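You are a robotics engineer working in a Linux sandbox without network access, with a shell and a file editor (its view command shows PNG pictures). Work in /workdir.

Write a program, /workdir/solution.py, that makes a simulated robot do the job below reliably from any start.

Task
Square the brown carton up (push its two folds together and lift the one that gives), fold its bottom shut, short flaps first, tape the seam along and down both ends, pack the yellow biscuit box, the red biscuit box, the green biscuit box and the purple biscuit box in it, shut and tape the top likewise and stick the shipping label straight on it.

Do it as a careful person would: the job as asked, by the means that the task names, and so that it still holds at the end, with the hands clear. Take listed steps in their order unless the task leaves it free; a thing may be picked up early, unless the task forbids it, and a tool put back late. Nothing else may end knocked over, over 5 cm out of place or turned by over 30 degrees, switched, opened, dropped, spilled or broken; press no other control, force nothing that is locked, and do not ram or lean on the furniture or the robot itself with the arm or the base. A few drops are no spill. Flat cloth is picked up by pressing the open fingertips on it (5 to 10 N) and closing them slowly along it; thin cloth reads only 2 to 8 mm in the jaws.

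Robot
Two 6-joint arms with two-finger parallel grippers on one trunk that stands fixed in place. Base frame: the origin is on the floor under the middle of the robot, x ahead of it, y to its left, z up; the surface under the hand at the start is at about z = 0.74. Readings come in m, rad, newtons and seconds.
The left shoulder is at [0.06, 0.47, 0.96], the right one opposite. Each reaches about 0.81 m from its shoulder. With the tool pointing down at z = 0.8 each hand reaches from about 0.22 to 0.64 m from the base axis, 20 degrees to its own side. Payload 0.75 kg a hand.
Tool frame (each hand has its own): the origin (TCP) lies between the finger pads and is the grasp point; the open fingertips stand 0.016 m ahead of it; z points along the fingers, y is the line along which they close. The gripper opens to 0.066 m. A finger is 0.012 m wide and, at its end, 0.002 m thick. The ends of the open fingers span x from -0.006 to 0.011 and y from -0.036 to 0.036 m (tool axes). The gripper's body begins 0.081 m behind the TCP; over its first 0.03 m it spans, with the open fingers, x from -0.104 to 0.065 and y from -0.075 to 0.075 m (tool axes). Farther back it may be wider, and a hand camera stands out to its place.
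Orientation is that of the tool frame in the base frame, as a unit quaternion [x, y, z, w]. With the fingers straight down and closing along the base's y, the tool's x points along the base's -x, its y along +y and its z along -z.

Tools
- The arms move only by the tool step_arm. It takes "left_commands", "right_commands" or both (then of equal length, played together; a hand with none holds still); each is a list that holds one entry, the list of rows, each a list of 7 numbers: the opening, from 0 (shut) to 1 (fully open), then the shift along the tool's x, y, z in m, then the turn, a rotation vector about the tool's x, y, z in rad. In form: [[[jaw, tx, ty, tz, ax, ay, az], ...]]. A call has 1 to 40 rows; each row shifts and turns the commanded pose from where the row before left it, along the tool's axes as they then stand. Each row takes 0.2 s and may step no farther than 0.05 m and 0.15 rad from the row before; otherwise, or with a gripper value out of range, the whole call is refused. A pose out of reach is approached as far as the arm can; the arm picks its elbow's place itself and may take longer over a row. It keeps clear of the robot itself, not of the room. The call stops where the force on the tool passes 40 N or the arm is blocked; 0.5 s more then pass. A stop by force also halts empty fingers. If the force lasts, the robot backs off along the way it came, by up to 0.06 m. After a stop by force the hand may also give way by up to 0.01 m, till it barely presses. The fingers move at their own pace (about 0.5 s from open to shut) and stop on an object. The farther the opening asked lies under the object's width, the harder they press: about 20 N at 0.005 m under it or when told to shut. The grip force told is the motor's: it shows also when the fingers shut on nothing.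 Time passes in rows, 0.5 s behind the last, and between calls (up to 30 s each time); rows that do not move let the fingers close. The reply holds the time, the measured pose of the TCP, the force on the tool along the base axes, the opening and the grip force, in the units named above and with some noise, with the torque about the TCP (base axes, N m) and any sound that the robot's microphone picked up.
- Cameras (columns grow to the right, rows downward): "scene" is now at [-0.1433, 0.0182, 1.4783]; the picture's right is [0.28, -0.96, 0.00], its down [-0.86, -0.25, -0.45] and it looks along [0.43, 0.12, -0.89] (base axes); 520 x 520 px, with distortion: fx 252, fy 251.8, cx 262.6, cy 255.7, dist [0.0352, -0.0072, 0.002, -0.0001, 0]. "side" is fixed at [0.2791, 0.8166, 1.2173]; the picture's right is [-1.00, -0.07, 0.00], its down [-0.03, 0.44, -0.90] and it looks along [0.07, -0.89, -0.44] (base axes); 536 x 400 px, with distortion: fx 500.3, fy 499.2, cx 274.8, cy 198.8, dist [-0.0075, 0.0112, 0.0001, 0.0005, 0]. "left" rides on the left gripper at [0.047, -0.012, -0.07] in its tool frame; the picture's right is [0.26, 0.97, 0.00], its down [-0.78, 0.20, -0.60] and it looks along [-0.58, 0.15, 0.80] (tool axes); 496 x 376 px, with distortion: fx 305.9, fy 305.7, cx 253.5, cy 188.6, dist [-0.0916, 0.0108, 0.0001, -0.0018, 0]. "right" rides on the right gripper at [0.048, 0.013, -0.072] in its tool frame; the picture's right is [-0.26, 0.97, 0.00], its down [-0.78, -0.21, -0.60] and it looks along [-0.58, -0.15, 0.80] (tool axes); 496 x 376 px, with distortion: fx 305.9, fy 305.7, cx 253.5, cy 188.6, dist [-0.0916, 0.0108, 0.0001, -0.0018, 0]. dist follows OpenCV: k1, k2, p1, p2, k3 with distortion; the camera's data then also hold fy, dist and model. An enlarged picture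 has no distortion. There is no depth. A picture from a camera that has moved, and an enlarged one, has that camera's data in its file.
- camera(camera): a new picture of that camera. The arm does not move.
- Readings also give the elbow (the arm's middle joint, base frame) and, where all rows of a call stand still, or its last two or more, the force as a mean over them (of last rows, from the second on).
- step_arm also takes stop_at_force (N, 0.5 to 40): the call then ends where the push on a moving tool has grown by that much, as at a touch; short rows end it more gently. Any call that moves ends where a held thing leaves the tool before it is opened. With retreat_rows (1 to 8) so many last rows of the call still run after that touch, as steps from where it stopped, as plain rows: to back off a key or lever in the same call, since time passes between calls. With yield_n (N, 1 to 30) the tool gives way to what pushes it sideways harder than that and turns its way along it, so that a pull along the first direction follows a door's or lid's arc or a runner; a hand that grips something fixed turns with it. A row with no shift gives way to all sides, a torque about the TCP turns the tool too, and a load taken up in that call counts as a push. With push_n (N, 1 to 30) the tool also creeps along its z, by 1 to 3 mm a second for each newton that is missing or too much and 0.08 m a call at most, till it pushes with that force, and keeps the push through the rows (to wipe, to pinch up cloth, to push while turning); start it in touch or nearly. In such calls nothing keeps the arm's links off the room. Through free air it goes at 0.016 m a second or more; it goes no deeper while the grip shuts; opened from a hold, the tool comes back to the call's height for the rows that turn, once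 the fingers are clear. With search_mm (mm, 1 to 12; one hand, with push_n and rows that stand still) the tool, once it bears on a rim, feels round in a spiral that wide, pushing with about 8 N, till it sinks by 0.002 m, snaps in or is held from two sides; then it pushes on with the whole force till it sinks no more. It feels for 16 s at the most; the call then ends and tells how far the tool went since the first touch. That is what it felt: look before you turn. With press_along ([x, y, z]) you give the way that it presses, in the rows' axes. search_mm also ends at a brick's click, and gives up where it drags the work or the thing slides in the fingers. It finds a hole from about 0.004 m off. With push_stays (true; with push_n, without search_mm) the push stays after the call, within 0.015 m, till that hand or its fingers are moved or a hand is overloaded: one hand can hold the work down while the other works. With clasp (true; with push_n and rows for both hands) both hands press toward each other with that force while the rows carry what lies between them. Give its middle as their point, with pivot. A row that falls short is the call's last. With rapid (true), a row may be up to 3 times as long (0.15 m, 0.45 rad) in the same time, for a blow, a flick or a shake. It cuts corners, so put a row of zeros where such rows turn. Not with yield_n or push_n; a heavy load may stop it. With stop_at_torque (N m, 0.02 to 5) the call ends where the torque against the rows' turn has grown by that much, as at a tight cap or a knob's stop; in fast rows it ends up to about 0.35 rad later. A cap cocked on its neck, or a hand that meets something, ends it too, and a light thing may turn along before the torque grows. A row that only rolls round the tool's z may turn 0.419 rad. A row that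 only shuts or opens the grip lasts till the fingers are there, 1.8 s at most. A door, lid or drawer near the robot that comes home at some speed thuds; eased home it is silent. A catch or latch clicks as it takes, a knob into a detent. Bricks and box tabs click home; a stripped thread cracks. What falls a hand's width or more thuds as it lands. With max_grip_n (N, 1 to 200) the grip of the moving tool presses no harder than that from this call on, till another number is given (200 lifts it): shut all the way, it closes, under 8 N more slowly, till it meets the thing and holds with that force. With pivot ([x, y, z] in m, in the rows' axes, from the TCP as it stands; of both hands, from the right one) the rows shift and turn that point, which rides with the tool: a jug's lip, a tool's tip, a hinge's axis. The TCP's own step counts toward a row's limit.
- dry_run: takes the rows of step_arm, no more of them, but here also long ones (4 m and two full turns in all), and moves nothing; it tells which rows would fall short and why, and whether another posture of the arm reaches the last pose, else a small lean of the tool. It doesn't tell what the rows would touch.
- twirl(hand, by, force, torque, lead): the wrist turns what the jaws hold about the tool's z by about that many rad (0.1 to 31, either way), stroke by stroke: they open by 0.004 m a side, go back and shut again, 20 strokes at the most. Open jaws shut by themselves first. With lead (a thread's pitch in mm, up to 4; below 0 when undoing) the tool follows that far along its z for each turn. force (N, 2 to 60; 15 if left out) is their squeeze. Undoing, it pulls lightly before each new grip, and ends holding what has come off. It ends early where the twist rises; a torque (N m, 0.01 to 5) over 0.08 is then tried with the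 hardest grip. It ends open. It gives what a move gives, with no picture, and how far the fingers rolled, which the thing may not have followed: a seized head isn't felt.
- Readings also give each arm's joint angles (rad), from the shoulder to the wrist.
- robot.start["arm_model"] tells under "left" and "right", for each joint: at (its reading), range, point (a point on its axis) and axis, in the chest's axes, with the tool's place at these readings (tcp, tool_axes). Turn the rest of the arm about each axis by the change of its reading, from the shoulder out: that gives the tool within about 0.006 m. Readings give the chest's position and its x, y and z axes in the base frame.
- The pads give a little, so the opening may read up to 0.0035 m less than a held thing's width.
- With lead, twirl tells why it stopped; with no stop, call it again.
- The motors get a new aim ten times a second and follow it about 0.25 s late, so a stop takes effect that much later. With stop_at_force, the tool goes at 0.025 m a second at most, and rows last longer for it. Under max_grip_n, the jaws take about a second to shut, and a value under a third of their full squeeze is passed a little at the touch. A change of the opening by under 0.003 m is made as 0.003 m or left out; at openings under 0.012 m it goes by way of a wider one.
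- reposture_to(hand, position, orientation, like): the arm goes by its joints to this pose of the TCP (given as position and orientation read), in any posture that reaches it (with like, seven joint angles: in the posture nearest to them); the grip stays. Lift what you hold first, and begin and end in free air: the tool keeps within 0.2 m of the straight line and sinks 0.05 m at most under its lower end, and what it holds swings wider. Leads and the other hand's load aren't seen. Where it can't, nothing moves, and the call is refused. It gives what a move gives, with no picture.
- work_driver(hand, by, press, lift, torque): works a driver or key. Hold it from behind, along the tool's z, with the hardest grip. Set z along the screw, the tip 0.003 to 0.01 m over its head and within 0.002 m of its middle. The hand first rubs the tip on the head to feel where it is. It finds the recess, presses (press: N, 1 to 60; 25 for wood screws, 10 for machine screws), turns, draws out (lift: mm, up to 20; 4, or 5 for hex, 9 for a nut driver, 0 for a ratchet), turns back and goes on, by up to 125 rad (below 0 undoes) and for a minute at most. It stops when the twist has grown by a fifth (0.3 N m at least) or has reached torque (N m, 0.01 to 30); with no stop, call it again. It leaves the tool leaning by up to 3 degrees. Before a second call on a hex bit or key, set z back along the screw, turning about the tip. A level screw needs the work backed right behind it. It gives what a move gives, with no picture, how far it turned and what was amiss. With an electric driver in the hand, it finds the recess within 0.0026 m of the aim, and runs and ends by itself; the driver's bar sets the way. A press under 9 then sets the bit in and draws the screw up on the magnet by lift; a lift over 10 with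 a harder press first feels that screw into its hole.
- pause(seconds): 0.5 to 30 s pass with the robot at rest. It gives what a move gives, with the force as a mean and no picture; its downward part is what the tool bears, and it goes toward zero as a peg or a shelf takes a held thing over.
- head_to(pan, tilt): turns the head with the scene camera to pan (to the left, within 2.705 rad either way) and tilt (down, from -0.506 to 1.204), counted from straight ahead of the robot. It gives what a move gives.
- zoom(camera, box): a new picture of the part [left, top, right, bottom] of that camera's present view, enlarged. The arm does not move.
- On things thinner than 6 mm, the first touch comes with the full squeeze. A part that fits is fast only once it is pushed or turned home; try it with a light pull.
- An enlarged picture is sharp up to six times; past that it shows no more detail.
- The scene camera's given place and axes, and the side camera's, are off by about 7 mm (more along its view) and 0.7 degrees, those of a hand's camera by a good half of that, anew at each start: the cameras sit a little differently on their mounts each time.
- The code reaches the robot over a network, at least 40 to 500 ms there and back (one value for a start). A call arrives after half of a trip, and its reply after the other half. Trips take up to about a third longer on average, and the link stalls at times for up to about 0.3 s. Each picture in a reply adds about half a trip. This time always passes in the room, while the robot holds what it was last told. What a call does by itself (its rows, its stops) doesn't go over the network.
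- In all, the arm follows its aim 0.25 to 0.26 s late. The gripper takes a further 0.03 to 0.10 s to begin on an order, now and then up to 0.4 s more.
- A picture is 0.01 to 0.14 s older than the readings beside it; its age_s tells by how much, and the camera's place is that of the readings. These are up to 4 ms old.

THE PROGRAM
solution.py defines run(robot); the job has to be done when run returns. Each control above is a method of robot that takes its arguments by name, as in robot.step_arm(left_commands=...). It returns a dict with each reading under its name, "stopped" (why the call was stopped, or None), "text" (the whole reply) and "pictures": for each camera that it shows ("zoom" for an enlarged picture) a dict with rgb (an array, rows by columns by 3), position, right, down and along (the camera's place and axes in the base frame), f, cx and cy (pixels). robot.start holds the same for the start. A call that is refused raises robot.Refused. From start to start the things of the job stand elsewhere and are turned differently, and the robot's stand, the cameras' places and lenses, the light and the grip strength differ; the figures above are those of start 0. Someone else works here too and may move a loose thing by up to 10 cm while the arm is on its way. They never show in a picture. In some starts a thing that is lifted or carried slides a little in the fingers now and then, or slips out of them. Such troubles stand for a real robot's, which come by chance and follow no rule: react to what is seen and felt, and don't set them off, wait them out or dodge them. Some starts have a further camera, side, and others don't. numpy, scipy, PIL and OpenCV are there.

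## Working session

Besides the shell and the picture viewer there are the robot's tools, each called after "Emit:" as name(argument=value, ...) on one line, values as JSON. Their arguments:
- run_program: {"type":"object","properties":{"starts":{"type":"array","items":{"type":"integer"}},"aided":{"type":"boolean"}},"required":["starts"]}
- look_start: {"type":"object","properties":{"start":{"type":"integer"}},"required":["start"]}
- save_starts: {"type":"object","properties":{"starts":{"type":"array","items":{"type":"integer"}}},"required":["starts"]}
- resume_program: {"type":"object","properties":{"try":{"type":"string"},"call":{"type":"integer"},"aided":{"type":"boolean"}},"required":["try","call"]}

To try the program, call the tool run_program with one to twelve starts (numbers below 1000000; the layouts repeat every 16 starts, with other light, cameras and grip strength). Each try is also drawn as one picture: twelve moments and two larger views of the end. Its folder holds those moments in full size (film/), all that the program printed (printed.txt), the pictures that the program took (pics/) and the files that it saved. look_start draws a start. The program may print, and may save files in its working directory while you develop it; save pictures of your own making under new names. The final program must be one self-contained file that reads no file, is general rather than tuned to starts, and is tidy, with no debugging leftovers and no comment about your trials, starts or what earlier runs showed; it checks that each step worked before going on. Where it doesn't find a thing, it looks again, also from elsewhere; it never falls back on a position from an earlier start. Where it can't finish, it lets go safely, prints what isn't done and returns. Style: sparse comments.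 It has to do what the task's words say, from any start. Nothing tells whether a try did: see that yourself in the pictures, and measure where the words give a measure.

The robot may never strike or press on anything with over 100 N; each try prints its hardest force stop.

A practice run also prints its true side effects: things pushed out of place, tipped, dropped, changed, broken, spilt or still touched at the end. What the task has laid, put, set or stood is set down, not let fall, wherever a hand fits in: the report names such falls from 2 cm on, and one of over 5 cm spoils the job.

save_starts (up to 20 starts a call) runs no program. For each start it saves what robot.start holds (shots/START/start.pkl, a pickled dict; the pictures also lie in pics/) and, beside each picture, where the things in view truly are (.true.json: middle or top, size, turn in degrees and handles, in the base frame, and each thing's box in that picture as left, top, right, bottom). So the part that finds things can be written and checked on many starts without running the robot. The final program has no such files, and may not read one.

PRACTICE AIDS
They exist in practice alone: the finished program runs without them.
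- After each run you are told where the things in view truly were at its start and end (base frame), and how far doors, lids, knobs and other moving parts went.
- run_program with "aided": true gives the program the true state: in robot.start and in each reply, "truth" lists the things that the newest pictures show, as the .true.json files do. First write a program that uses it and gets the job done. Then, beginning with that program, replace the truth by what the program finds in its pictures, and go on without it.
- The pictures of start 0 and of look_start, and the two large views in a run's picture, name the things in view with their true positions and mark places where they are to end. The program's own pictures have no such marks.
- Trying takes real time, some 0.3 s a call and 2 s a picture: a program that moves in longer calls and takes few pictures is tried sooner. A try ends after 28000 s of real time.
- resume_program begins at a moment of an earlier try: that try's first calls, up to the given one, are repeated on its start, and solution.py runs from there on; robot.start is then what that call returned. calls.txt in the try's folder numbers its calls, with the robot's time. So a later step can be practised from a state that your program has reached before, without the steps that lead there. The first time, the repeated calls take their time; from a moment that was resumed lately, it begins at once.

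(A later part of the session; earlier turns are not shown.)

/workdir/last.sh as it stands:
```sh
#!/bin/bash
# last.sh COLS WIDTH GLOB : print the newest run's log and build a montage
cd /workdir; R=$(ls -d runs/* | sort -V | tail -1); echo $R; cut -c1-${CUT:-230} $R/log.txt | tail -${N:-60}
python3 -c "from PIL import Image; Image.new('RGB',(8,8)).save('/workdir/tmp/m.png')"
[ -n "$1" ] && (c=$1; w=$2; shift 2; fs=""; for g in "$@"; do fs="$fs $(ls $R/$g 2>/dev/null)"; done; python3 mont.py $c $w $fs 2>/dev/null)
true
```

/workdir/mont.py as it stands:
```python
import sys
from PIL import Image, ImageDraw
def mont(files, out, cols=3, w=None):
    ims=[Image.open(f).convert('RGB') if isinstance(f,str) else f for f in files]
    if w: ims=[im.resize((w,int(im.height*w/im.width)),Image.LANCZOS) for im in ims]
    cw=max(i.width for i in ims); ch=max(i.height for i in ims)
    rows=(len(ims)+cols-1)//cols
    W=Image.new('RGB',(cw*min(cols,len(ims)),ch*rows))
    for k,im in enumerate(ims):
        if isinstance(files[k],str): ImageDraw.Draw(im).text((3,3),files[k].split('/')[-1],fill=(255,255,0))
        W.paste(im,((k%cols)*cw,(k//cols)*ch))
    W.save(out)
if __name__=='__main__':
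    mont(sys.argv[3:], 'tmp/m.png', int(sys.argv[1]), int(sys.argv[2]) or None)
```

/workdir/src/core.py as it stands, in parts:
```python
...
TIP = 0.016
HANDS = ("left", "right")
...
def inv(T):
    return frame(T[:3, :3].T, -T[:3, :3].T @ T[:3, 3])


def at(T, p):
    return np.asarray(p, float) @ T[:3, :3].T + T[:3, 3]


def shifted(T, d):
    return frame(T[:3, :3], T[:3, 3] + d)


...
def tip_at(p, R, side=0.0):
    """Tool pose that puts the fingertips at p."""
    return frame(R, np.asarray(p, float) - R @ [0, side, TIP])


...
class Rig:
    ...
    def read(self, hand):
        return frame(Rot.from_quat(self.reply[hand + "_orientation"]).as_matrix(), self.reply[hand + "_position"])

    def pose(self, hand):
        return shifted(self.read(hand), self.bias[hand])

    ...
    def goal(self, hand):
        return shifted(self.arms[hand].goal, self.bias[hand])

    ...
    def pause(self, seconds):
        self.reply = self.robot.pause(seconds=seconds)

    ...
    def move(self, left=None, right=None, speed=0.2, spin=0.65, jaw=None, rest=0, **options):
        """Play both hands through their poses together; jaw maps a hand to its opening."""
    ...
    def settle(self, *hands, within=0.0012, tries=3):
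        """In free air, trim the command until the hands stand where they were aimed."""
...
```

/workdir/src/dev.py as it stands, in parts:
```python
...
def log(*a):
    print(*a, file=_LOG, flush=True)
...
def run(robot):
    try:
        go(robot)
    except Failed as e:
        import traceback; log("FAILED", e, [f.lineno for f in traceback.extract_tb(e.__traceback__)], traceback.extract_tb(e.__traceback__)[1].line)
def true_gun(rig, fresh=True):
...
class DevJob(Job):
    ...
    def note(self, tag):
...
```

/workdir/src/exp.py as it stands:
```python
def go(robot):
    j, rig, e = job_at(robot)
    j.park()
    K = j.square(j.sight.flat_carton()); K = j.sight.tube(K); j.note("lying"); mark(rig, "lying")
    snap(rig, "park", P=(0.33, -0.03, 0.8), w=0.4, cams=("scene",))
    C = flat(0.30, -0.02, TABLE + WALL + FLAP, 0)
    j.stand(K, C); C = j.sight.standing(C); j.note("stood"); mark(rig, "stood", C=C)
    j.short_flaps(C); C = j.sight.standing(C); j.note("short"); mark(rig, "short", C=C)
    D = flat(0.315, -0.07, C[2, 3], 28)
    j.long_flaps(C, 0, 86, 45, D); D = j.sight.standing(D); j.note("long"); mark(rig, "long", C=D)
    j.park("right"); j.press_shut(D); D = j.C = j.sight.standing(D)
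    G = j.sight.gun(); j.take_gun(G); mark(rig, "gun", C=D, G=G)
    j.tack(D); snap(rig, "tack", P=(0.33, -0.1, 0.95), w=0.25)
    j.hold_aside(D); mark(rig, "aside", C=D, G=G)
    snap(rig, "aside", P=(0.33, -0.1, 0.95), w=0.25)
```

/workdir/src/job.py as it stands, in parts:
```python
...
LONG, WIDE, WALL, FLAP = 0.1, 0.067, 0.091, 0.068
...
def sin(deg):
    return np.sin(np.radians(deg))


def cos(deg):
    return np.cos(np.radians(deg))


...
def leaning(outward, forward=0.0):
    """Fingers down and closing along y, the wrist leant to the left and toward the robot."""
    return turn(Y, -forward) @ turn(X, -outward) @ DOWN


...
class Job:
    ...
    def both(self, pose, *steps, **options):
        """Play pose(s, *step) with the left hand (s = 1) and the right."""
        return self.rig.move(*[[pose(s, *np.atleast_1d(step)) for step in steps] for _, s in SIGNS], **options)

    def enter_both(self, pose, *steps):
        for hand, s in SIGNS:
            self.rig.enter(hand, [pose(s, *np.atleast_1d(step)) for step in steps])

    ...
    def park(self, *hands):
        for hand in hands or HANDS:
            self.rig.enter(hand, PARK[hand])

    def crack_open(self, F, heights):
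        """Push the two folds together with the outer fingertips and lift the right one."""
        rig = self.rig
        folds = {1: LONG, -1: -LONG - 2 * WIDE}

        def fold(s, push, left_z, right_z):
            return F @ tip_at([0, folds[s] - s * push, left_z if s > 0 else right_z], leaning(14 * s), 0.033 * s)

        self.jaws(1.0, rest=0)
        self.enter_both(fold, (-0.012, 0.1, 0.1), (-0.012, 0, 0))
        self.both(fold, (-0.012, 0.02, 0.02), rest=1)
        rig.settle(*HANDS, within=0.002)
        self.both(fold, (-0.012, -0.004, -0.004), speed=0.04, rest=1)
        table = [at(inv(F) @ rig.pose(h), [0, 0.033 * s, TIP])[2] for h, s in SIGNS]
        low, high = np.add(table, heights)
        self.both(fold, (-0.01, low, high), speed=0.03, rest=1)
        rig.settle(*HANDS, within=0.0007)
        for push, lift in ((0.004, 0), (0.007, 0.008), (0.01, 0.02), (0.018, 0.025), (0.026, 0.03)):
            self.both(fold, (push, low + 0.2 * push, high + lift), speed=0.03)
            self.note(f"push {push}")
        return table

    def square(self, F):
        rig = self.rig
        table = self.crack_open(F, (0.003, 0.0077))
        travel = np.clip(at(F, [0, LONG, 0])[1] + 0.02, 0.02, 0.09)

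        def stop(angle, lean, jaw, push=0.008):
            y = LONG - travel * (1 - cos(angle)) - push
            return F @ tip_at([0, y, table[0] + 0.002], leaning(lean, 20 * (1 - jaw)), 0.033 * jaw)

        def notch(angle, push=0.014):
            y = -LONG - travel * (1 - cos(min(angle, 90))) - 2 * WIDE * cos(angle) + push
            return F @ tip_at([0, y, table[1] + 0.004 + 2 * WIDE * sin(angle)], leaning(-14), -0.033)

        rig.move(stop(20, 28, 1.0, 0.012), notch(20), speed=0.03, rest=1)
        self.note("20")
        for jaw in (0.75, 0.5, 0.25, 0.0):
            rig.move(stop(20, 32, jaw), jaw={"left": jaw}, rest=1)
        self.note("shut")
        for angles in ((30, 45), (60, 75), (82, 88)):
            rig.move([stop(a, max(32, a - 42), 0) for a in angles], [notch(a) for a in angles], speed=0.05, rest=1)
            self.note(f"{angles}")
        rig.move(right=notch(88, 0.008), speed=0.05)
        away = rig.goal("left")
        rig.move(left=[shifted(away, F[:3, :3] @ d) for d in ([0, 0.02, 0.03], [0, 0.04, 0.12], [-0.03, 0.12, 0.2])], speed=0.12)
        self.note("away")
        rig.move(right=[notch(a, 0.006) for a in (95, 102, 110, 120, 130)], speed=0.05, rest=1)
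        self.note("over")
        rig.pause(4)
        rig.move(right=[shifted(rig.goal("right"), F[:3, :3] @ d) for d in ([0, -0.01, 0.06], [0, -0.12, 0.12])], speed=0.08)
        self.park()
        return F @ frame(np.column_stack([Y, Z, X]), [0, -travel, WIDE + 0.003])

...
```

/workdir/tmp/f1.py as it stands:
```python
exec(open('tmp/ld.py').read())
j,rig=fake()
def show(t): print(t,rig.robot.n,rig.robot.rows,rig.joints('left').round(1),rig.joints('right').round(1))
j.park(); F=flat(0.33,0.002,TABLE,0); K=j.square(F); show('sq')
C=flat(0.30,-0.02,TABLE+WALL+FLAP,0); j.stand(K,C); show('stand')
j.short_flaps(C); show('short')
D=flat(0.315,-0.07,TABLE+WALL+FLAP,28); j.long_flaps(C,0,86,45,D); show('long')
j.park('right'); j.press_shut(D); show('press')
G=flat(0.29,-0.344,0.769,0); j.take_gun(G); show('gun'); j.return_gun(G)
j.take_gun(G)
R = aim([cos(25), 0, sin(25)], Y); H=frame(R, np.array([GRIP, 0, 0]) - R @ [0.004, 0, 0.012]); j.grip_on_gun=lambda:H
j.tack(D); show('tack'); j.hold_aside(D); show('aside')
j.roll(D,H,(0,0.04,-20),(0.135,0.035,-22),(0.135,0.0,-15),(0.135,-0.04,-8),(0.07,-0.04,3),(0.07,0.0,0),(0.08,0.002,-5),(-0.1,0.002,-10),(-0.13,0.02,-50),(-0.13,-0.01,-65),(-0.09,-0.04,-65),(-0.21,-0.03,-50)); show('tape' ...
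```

```bash
cd /workdir; python3 - <<'E'
s=open('src/job.py').read()
i=s.index("    def crack_open"); j=s.index("        rig.move(right=notch(88")
s=s[:i]+'''    def crack_open(self, F, heights):
        """Push the two folds together with the fingertips and lift the right one."""
        rig = self.rig

        def fold(s, push, left_z, right_z):
            if s > 0:
                return F @ tip_at([0, LONG - push, left_z], leaning(28), -0.0015)
            return F @ tip_at([0, -LONG - 2 * WIDE + push, right_z], leaning(-14), -0.033)

        rig.move(jaw={"left": 0, "right": 1})
        self.enter_both(fold, (-0.012, 0.1, 0.1), (-0.012, 0, 0))
        self.both(fold, (-0.012, 0.02, 0.02), rest=1)
        rig.settle(*HANDS, within=0.002)
        self.both(fold, (-0.012, -0.004, -0.004), speed=0.04, rest=1)
        table = [at(inv(F) @ rig.pose(h), [0, side, TIP])[2] for h, side in zip(HANDS, (-0.0015, -0.033))]
        low, high = np.add(table, heights)
        self.both(fold, (-0.01, low, high), speed=0.03, rest=1)
        rig.settle(*HANDS, within=0.0007)
        for push, lift in ((0.004, 0), (0.007, 0.008), (0.01, 0.02), (0.018, 0.025), (0.026, 0.03)):
            self.both(fold, (push, low + 0.2 * push, high + lift), speed=0.03)
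        self.note(f"push {push} {np.round(table, 4)}")
        return table

    def square(self, F):
        rig = self.rig
        table = self.crack_open(F, (0.001, 0.0077))
        travel = np.clip(at(F, [0, LONG, 0])[1] + 0.02, 0.02, 0.09)

        def stop(angle, push=0.008):
            late = np.clip((angle - 45) / 40, 0, 1)
            y = LONG - travel * (1 - cos(angle)) - push - 0.022 * late * cos(angle)
            return F @ tip_at([0, y, table[0] + 0.002 + 0.022 * late], leaning(28 + 20 * late, 10 * late), -0.0015)

        def notch(angle, push=0.014):
            y = -LONG - travel * (1 - cos(min(angle, 90))) - 2 * WIDE * cos(angle) + push
            return F @ tip_at([0, y, table[1] + 0.004 + 2 * WIDE * sin(angle)], leaning(-14), -0.033)

        rig.move(stop(20, 0.014), notch(20), speed=0.03, rest=1)
        self.note("20")
        for angles in ((30, 45), (60, 75), (82, 88)):
            rig.move([stop(a) for a in angles], [notch(a) for a in angles], speed=0.05, rest=1)
            self.note(f"{angles}")
'''+s[j:]
open('src/job.py','w').write(s)
E
python3 tmp/f1.py 2>&1 | tail -1; ./b.sh src/core.py src/room.py src/job.py src/dev.py src/exp.py
```

```text
tape 89 728 [ 1.5  0.8  1.3  2.  -1.2 -1.2] [-0.2  0.3  1.6  0.9  1.5 -0.6]
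```

Emit:
run_program(starts=[3], aided=true)

```text
start 3: the program crashed; ended at 50 s after 38 calls; force stops 0; side effects: none; picture: runs/052_start3/film.png
truly, at the start (base frame, m): brown carton middle [0.33, 0.002, 0.742], turned -90.0 degrees; yellow biscuit box middle [0.529, 0.051, 0.756], turned -179.0 degrees; brown carton inside top [0.29, 0.002, 0.811], turned -90.0 degrees; red biscuit box middle [0.515, -0.021, 0.756], turned -1.0 degrees; green biscuit box middle [0.515, -0.105, 0.756], turned 1.0 degrees; purple biscuit box middle [0.541, -0.204, 0.756], turned 139.0 degrees; shipping label middle [0.433, 0.2, 0.815], turned -90.0 degrees; brown carton back wall middle [0.33, -0.132, 0.75], turned to 178.0 degrees (shut 90.0, open 0.0); brown carton right wall middle [0.33, -0.165, 0.744], turned to 2.0 degrees (shut 90.0, open 0.0); brown carton back bottom flap middle [0.25, -0.132, 0.75], turned to 0.0 degrees (shut 90.0, open 0.0); brown carton back top flap middle [0.41, -0.132, 0.75], turned to 0.0 degrees (shut 90.0, open 0.0); brown carton right bottom flap middle [0.254, -0.165, 0.744], turned to -0.0 degrees (shut 90.0, open 0.0); brown carton right top flap middle [0.406, -0.165, 0.744], turned to -0.0 degrees (shut 90.0, open 0.0); brown carton left bottom flap middle [0.254, 0.035, 0.748], turned to 0.0 degrees (shut 90.0, open 0.0); brown carton front bottom flap middle [0.25, 0.002, 0.742], turned to 0.0 degrees (shut 90.0, open 0.0); red tape gun middle [0.383, -0.327, 0.769], turned 0.0 degrees
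truly, at the end (base frame, m): brown carton middle [0.33, 0.021, 0.742], turned -88.0 degrees; yellow biscuit box middle [0.529, 0.051, 0.756], turned -179.0 degrees; brown carton inside top [0.29, 0.02, 0.811], turned -88.0 degrees; red biscuit box middle [0.515, -0.021, 0.756], turned -1.0 degrees; green biscuit box middle [0.515, -0.105, 0.756], turned 1.0 degrees; purple biscuit box middle [0.541, -0.204, 0.756], turned 139.0 degrees; shipping label middle [0.433, 0.2, 0.815], turned -90.0 degrees; chocolate tart middle [0.283, 0.337, 0.759], turned -90.0 degrees; baked pineapple tart middle [0.283, 0.395, 0.759], turned 4.0 degrees; cashew cookie middle [0.283, 0.453, 0.759], turned -90.0 degrees; cashew cookie middle [0.341, 0.337, 0.759], turned 4.0 degrees; chocolate tart middle [0.341, 0.395, 0.759], turned -43.0 degrees; baked pineapple tart middle [0.341, 0.453, 0.759], turned 51.0 degrees; tart board middle [0.37, 0.395, 0.744], turned -90.0 degrees; red tape gun middle [0.383, -0.327, 0.769], turned 0.0 degrees; cashew cookie middle [0.399, 0.337, 0.759], turned 51.0 degrees
truly, parts that move: brown carton back wall turns from 90 (shut) to 0 (open) degrees: 178 at the start, 85.5 to 178 on the way, 140.5 at the end; brown carton right wall turns from 90 (shut) to 0 (open) degrees: 2 at the start, 2 to 94.5 on the way, 39.5 at the end; brown carton back bottom flap turns from 90 (shut) to 0 (open) degrees: 0 at the start, 0 to 0 on the way, -0 at the end; brown carton back top flap turns from 90 (shut) to 0 (open) degrees: 0 at the start, 0 to 0 on the way, -0 at the end; brown carton right bottom flap turns from 90 (shut) to 0 (open) degrees: -0 at the start, -0 to -0 on the way, -0 at the end; brown carton right top flap turns from 90 (shut) to 0 (open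) degrees: -0 at the start, -0 to -0 on the way, -0 at the end; brown carton left bottom flap turns from 90 (shut) to 0 (open) degrees: 0 at the start, 0 to 0 on the way, 0 at the end; brown carton front bottom flap turns from 90 (shut) to 0 (open) degrees: 0 at the start, 0 to 0 on the way, 0 at the end
Traceback (most recent call last):
  File "solution.py", line 720, in run
    go(robot)
    ~~^^^^^^^
  File "solution.py", line 771, in go
    K = j.square(j.sight.flat_carton()); K = j.sight.tube(K); j.note("lying"); mark(rig, "lying")
                                             ~~~~~~~~~~~~^^^
  File "solution.py", line 740, in tube
    self.fresh(); return true_box(self.rig, False)[0]
                         ~~~~~~~~^^^^^^^^^^^^^^^^^
  File "solution.py", line 705, in true_box
    R = Rot.align_vectors(B - B.mean(0), A - A.mean(0))[0].as_matrix()
        ~~~~~~~~~~~~~~~~~^^^^^^^^^^^^^^^^^^^^^^^^^^^^^^
  File "scipy/spatial/transform/_rotation.pyx", line 3560, in scipy.spatial.transform._rotation.Rotation.align_vectors
ValueError: Cannot align zero length primary vectors
```

```bash
cd /workdir; CUT=210 ./last.sh 3 500 's*.png'
```

```text
runs/052_start3
19 push 0.026 [-0.0013  0.0009]: lag [ -9 -21   7] [-5 24  7] o 0.0 65.9 box [ 0.336 -0.069  0.758] yaw -1 z[ 1.   -0.01  0.  ] th 12.0 bb=0 lb=0 rb=-0 bt=0 lt=0 rt=-0  
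21 20: lag [-10 -13   2] [-6 14  4] o 0.0 65.9 box [ 0.337 -0.069  0.765] yaw -1 z[ 1.   -0.01 -0.  ] th 16.3 bb=0 lb=0 rb=-0 bt=0 lt=0 rt=-0  
23 (30, 45): lag [-15 -18   2] [-3  9  3] o 0.0 65.9 box [ 0.338 -0.067  0.79 ] yaw -2 z[ 1.   -0.04  0.  ] th 41.1 bb=0 lb=0 rb=-0 bt=0 lt=0 rt=-0  
25 (60, 75): lag [-4 -9  7] [-5  5 -3] o 0.0 65.9 box [ 0.334 -0.08   0.816] yaw 0 z[ 1.    0.01 -0.  ] th 82.2 bb=0 lb=0 rb=-0 bt=0 lt=0 rt=-0  
27 (82, 88): lag [-3 -9  8] [-4  4 -1] o 0.0 65.9 box [ 0.333 -0.082  0.819] yaw 0 z[1. 0. 0.] th 94.5 bb=0 lb=0 rb=-0 bt=0 lt=0 rt=-0  
30 away: lag [-1 -2  0] [-4  4 -7] o 0.0 65.9 box [ 0.332 -0.031  0.787] yaw 2 z[ 1.    0.04 -0.  ] th 39.5 bb=-0 lb=0 rb=-0 bt=-0 lt=0 rt=-0  
32 over: lag [-1 -2  0] [-1  3  3] o 0.0 65.9 box [ 0.332 -0.031  0.787] yaw 2 z[ 1.    0.04 -0.  ] th 39.5 bb=-0 fb=0 rb=-0 bt=-0 ft=-0 rt=-0  
```

```bash
cd /workdir; python3 - <<'E'
s=open('src/job.py').read()
i=s.index("        def stop(angle"); j=s.index("        self.park()\n        return F @")
s=s[:i]+'''        def shift(angle):
            return travel * (1 - cos(min(angle, 90)))

        def stop(angle, push=0.008):
            up = np.interp(angle, (55, 100), (0, 0.05))
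            p = [0, LONG - shift(angle) - push - up * cos(angle), table[0] + 0.002 + up * sin(angle)]
            return F @ tip_at(p, leaning(np.interp(angle, (45, 85, 110), (28, 46, 58)), 200 * up), -0.0015)

        def notch(angle):
            push, press, lean = (np.interp(angle, (20, 70, 95), v) for v in ((0.014, 0.01, 0.006), (0, 0, 0.006), (14, 14, 0)))
            p = [0, -LONG - shift(angle) - 2 * WIDE * cos(angle) + push, table[1] + 0.004 + 2 * WIDE * sin(angle) - press]
            return F @ tip_at(p, leaning(-lean), -0.033)

        rig.move(stop(20, 0.014), notch(20), speed=0.03, rest=1)
        self.note("20")
        for angles in ((30, 45), (60, 75), (82, 88), (95, 102), (108, 113)):
            rig.move([stop(a) for a in angles], [notch(a) for a in angles], speed=0.05, rest=1)
            self.note(f"{angles}")
        away = rig.goal("left")
        rig.move(left=[shifted(away, F[:3, :3] @ d) for d in ([0, 0.03, 0.01], [0, 0.07, 0.09], [-0.03, 0.12, 0.17])], speed=0.12)
        self.note("away")
        rig.move(right=[notch(a) for a in (120, 127, 132)], speed=0.05, rest=1)
        self.note("over")
        rig.pause(6)
        rig.move(right=[shifted(rig.goal("right"), F[:3, :3] @ d) for d in ([0, -0.01, 0.07], [0, -0.12, 0.13])], speed=0.08)
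'''+s[j:]
open('src/job.py','w').write(s)
s=open('src/dev.py').read()
s=s.replace('''    except Failed as e:
        import traceback; log("FAILED", e, [f.lineno for f in traceback.extract_tb(e.__traceback__)], traceback.extract_tb(e.__traceback__)[1].line)''','''    except Exception as e:
        import traceback; log("FAILED", repr(e), [(f.name, f.lineno) for f in traceback.extract_tb(e.__traceback__)[1:]])''')
open('src/dev.py','w').write(s)
E
python3 tmp/f1.py 2>&1 | tail -1; ./b.sh src/core.py src/room.py src/job.py src/dev.py src/exp.py
```

```text
tape 90 734 [ 1.5  0.8  1.3  2.  -1.2 -1.2] [-0.2  0.3  1.6  0.9  1.5 -0.6]
```

Emit:
run_program(starts=[3], aided=true)

```text
start 3: the program ran to its end; ended at 213 s after 103 calls; force stops 0; side effects: parcel back bottom is still touched; parcel front bottom is still touched; picture: runs/053_start3/film.png
truly, at the start (base frame, m): brown carton middle [0.33, 0.002, 0.742], turned -90.0 degrees; yellow biscuit box middle [0.529, 0.051, 0.756], turned -179.0 degrees; brown carton inside top [0.29, 0.002, 0.811], turned -90.0 degrees; red biscuit box middle [0.515, -0.021, 0.756], turned -1.0 degrees; green biscuit box middle [0.515, -0.105, 0.756], turned 1.0 degrees; purple biscuit box middle [0.541, -0.204, 0.756], turned 139.0 degrees; shipping label middle [0.433, 0.2, 0.815], turned -90.0 degrees; brown carton back wall middle [0.33, -0.132, 0.75], turned to 178.0 degrees (shut 90.0, open 0.0); brown carton right wall middle [0.33, -0.165, 0.744], turned to 2.0 degrees (shut 90.0, open 0.0); brown carton back bottom flap middle [0.25, -0.132, 0.75], turned to 0.0 degrees (shut 90.0, open 0.0); brown carton back top flap middle [0.41, -0.132, 0.75], turned to 0.0 degrees (shut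 90.0, open 0.0); brown carton right bottom flap middle [0.254, -0.165, 0.744], turned to -0.0 degrees (shut 90.0, open 0.0); brown carton right top flap middle [0.406, -0.165, 0.744], turned to -0.0 degrees (shut 90.0, open 0.0); brown carton left bottom flap middle [0.254, 0.035, 0.748], turned to 0.0 degrees (shut 90.0, open 0.0); brown carton front bottom flap middle [0.25, 0.002, 0.742], turned to 0.0 degrees (shut 90.0, open 0.0); red tape gun middle [0.383, -0.327, 0.769], turned 0.0 degrees
truly, at the end (base frame, m): brown carton middle [0.257, -0.101, 0.854], turned -61.0 degrees; yellow biscuit box middle [0.529, 0.051, 0.756], turned -179.0 degrees; brown carton inside top [0.317, -0.067, 0.894], turned -61.0 degrees; red biscuit box middle [0.515, -0.021, 0.756], turned -1.0 degrees; green biscuit box middle [0.515, -0.105, 0.756], turned 1.0 degrees; purple biscuit box middle [0.541, -0.204, 0.756], turned 139.0 degrees; shipping label middle [0.433, 0.2, 0.815], turned -90.0 degrees; brown carton left bottom flap middle [0.284, -0.011, 0.896], turned to 90.0 degrees (shut 90.0, open 0.0); brown carton back bottom flap middle [0.35, -0.055, 0.899], turned to 90.3 degrees (shut 90.0, open 0.0); brown carton front bottom flap middle [0.287, -0.084, 0.9], turned to 89.0 degrees (shut 90.0, open 0.0); brown carton left wall middle [0.269, 0.019, 0.854], turned to 87.2 degrees (shut 90.0, open 0.0); brown carton back wall middle [0.38, -0.038, 0.854], turned to 92.8 degrees (shut 90.0, open 0.0); brown carton right bottom flap middle [0.353, -0.128, 0.896], turned to 90.0 degrees (shut 90.0, open 0.0); brown carton left top flap middle [0.269, 0.019, 0.778], turned to -0.0 degrees (shut 90.0, open 0.0); brown carton right wall middle [0.368, -0.158, 0.854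], turned to 87.2 degrees (shut 90.0, open 0.0); brown carton back top flap middle [0.38, -0.039, 0.774], turned to 0.5 degrees (shut 90.0, open 0.0)
truly, parts that move: brown carton back wall turns from 90 (shut) to 0 (open) degrees: 178 at the start, 45 to 178 on the way, 92.8 at the end; brown carton right wall turns from 90 (shut) to 0 (open) degrees: 2 at the start, 2 to 135 on the way, 87.2 at the end; brown carton back bottom flap turns from 90 (shut) to 0 (open) degrees: 0 at the start, -1.5 to 90.3 on the way, 90.3 at the end; brown carton back top flap turns from 90 (shut) to 0 (open) degrees: 0 at the start, 0 to 0.8 on the way, 0.5 at the end; brown carton right bottom flap turns from 90 (shut) to 0 (open) degrees: -0 at the start, -1.1 to 141.7 on the way, 90 at the end; brown carton right top flap turns from 90 (shut) to 0 (open) degrees: -0 at the start, -0 to -0 on the way, -0 at the end; brown carton left bottom flap turns from 90 (shut) to 0 (open) degrees: 0 at the start, -1.8 to 141.1 on the way, 90 at the end; brown carton front bottom flap turns from 90 (shut) to 0 (open) degrees: 0 at the start, -6.1 to 89 on the way, 89 at the end
```

```bash
cd /workdir; CUT=210 ./last.sh 3 500 's*.png'
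```

```text
runs/053_start3
19 push 0.026 [-0.0014  0.0009]: lag [ -9 -21   6] [-6 24  6] o 0.0 65.9 box [ 0.336 -0.069  0.758] yaw -0 z[ 1.   -0.01 -0.  ] th 12.4 bb=0 lb=0 rb=-0 bt=0 lt=0 rt=-0  
21 20: lag [-10 -13   2] [-7 13  3] o 0.0 65.9 box [ 0.337 -0.069  0.766] yaw -0 z[ 1.   -0.01 -0.  ] th 15.7 bb=0 lb=0 rb=-0 bt=0 lt=0 rt=-0  
23 (30, 45): lag [-15 -18   2] [-3  8  2] o 0.0 65.9 box [ 0.337 -0.067  0.791] yaw -2 z[ 1.   -0.04 -0.  ] th 39.8 bb=0 lb=0 rb=-0 bt=0 lt=0 rt=-0  
25 (60, 75): lag [ -9 -12   8] [-7  6 -3] o 0.0 65.9 box [ 0.337 -0.082  0.817] yaw -0 z[ 1.   -0.01  0.  ] th 80.2 bb=0 lb=0 rb=-0 bt=0 lt=0 rt=-0  
27 (82, 88): lag [ -7 -14  11] [ -7  -4 -13] o 0.0 65.9 box [ 0.336 -0.079  0.825] yaw -0 z[ 1. -0.  0.] th 97.0 bb=0 lb=0 rb=-0 bt=0 lt=0 rt=-0  
29 (95, 102): lag [-2 -4  3] [-4 -5 -8] o 0.0 65.5 box [ 0.332 -0.075  0.807] yaw 1 z[1.   0.01 0.  ] th 109.3 bb=0 lb=0 rb=-0 bt=0 lt=0 rt=-0  
31 (108, 113): lag [ 1 -1  3] [-3 -2 -2] o 0.0 65.5 box [ 0.331 -0.068  0.801] yaw 1 z[ 1.    0.02 -0.  ] th 122.2 bb=0 lb=0 rb=-0 bt=0 lt=0 rt=-0  
33 away: lag [ 1 -2 -2] [-3 -2 -2] o 0.0 65.9 box [ 0.331 -0.068  0.801] yaw 1 z[ 1.    0.02 -0.  ] th 122.4 bb=0 fb=0 rb=-0 bt=0 ft=0 rt=-0  
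35 over: lag [ 2 -3 -2] [-6  3 -7] o 0.0 65.9 box [ 0.335 -0.048  0.791] yaw 0 z[1.   0.01 0.  ] th 135.0 bb=0 fb=0 rb=-0 bt=0 ft=0 rt=-0  
41 lying: lag [ 2 -4  0] [-1  1  1] o 0.0 65.9 box [ 0.334 -0.094  0.811] yaw 1 z[ 1.    0.01 -0.  ] th 91.4 rb=-0  
## checkpoint lying: call 42
52 pinched: lag [ 1  5 -3] [-2 -5 -1] o 2.7 2.7 box [ 0.334 -0.097  0.811] yaw 1 z[1.   0.02 0.  ] th 90.8 bb=0 fb=0 lb=-2 rb=-1 lt=-0 rt=-0  
58 stood: lag [ 2  1 -4] [-2  0  1] o 39.4 39.4 box [ 0.304 -0.02   0.854] yaw 4 z[ 0. -0. -1.] th 87.2 bb=-1 fb=0 lb=-1 rb=0 lt=-0 rt=-0  
## checkpoint stood: call 59
66 short over: lag [ 1  7 -9] [  2 -11 -10] o 0.0 0.0 box [ 0.299 -0.022  0.855] yaw 4 z[ 0.01  0.   -1.  ] th 87.7 bb=-1 fb=-6 lb=139 rb=142 lt=-0 rt=-0  
71 short: lag [ 2 -2 -1] [-1  2  0] o 0.0 0.0 box [ 0.298 -0.026  0.854] yaw 4 z[-0.  0. -1.] th 87.1 bb=-1 fb=-1 lb=85 rb=89 lt=-0 rt=-0  
## checkpoint short: call 72
81 pinched: lag [ 0 -1  1] [1 1 1] o 2.3 2.7 box [ 0.3   -0.026  0.854] yaw 5 z[-0.01 -0.   -1.  ] th 87.1 bb=-1 fb=0 lb=85 rb=85 lt=-0 rt=-0  
83 slid: lag [ 1  0 -2] [3 1 3] o 2.3 2.3 box [ 0.315 -0.07   0.855] yaw 28 z[-0.01 -0.   -1.  ] th 87.1 bb=-1 fb=-0 lb=85 rb=85 lt=-0 rt=-0  
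85 bent: lag [ 2  3 -6] [ 0 -2 -4] o 3.5 4.3 box [ 0.322 -0.065  0.854] yaw 29 z[-0.  0. -1.] th 87.5 bb=77 fb=75 lb=89 rb=89 lt=-0 rt=-0  
91 long: lag [ 2  1 -1] [-1 -1  2] o 26.5 26.5 box [ 0.319 -0.069  0.854] yaw 29 z[-0. -0. -1.] th 87.2 bb=44 fb=43 lb=88 rb=88 lt=-0 rt=-0  
## checkpoint long: call 92
100 pressed: lag [ -7   9 -31] [-1  0 -2] o 42.9 26.5 box [ 0.319 -0.07   0.854] yaw 29 z[-0.  0. -1.] th 87.2 bb=90 fb=89 lb=90 rb=90 bt=0 lt=-0  
FAILED KeyError('red tape gun') [('go', 782), ('gun', 747)]
```

```bash
cd /workdir && ls && wc -l src/*.py && cat b.sh last.sh
```

```text
b.sh
last.sh
mont.py
pics
runs
shots
solution.py
src
start0
tmp
tools.py
  315 src/core.py
  140 src/dev.py
   15 src/exp.py
  270 src/job.py
   45 src/room.py
  785 total
#!/bin/bash
# build a practice solution.py from parts
cd /workdir; cat "$@" > solution.py; python3 -c "import ast;ast.parse(open('solution.py').read())"
#!/bin/bash
# last.sh COLS WIDTH GLOB : print the newest run's log and build a montage
cd /workdir; R=$(ls -d runs/* | sort -V | tail -1); echo $R; cut -c1-${CUT:-230} $R/log.txt | tail -${N:-60}
python3 -c "from PIL import Image; Image.new('RGB',(8,8)).save('/workdir/tmp/m.png')"
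[ -n "$1" ] && (c=$1; w=$2; shift 2; fs=""; for g in "$@"; do fs="$fs $(ls $R/$g 2>/dev/null)"; done; python3 mont.py $c $w $fs 2>/dev/null)
true
```

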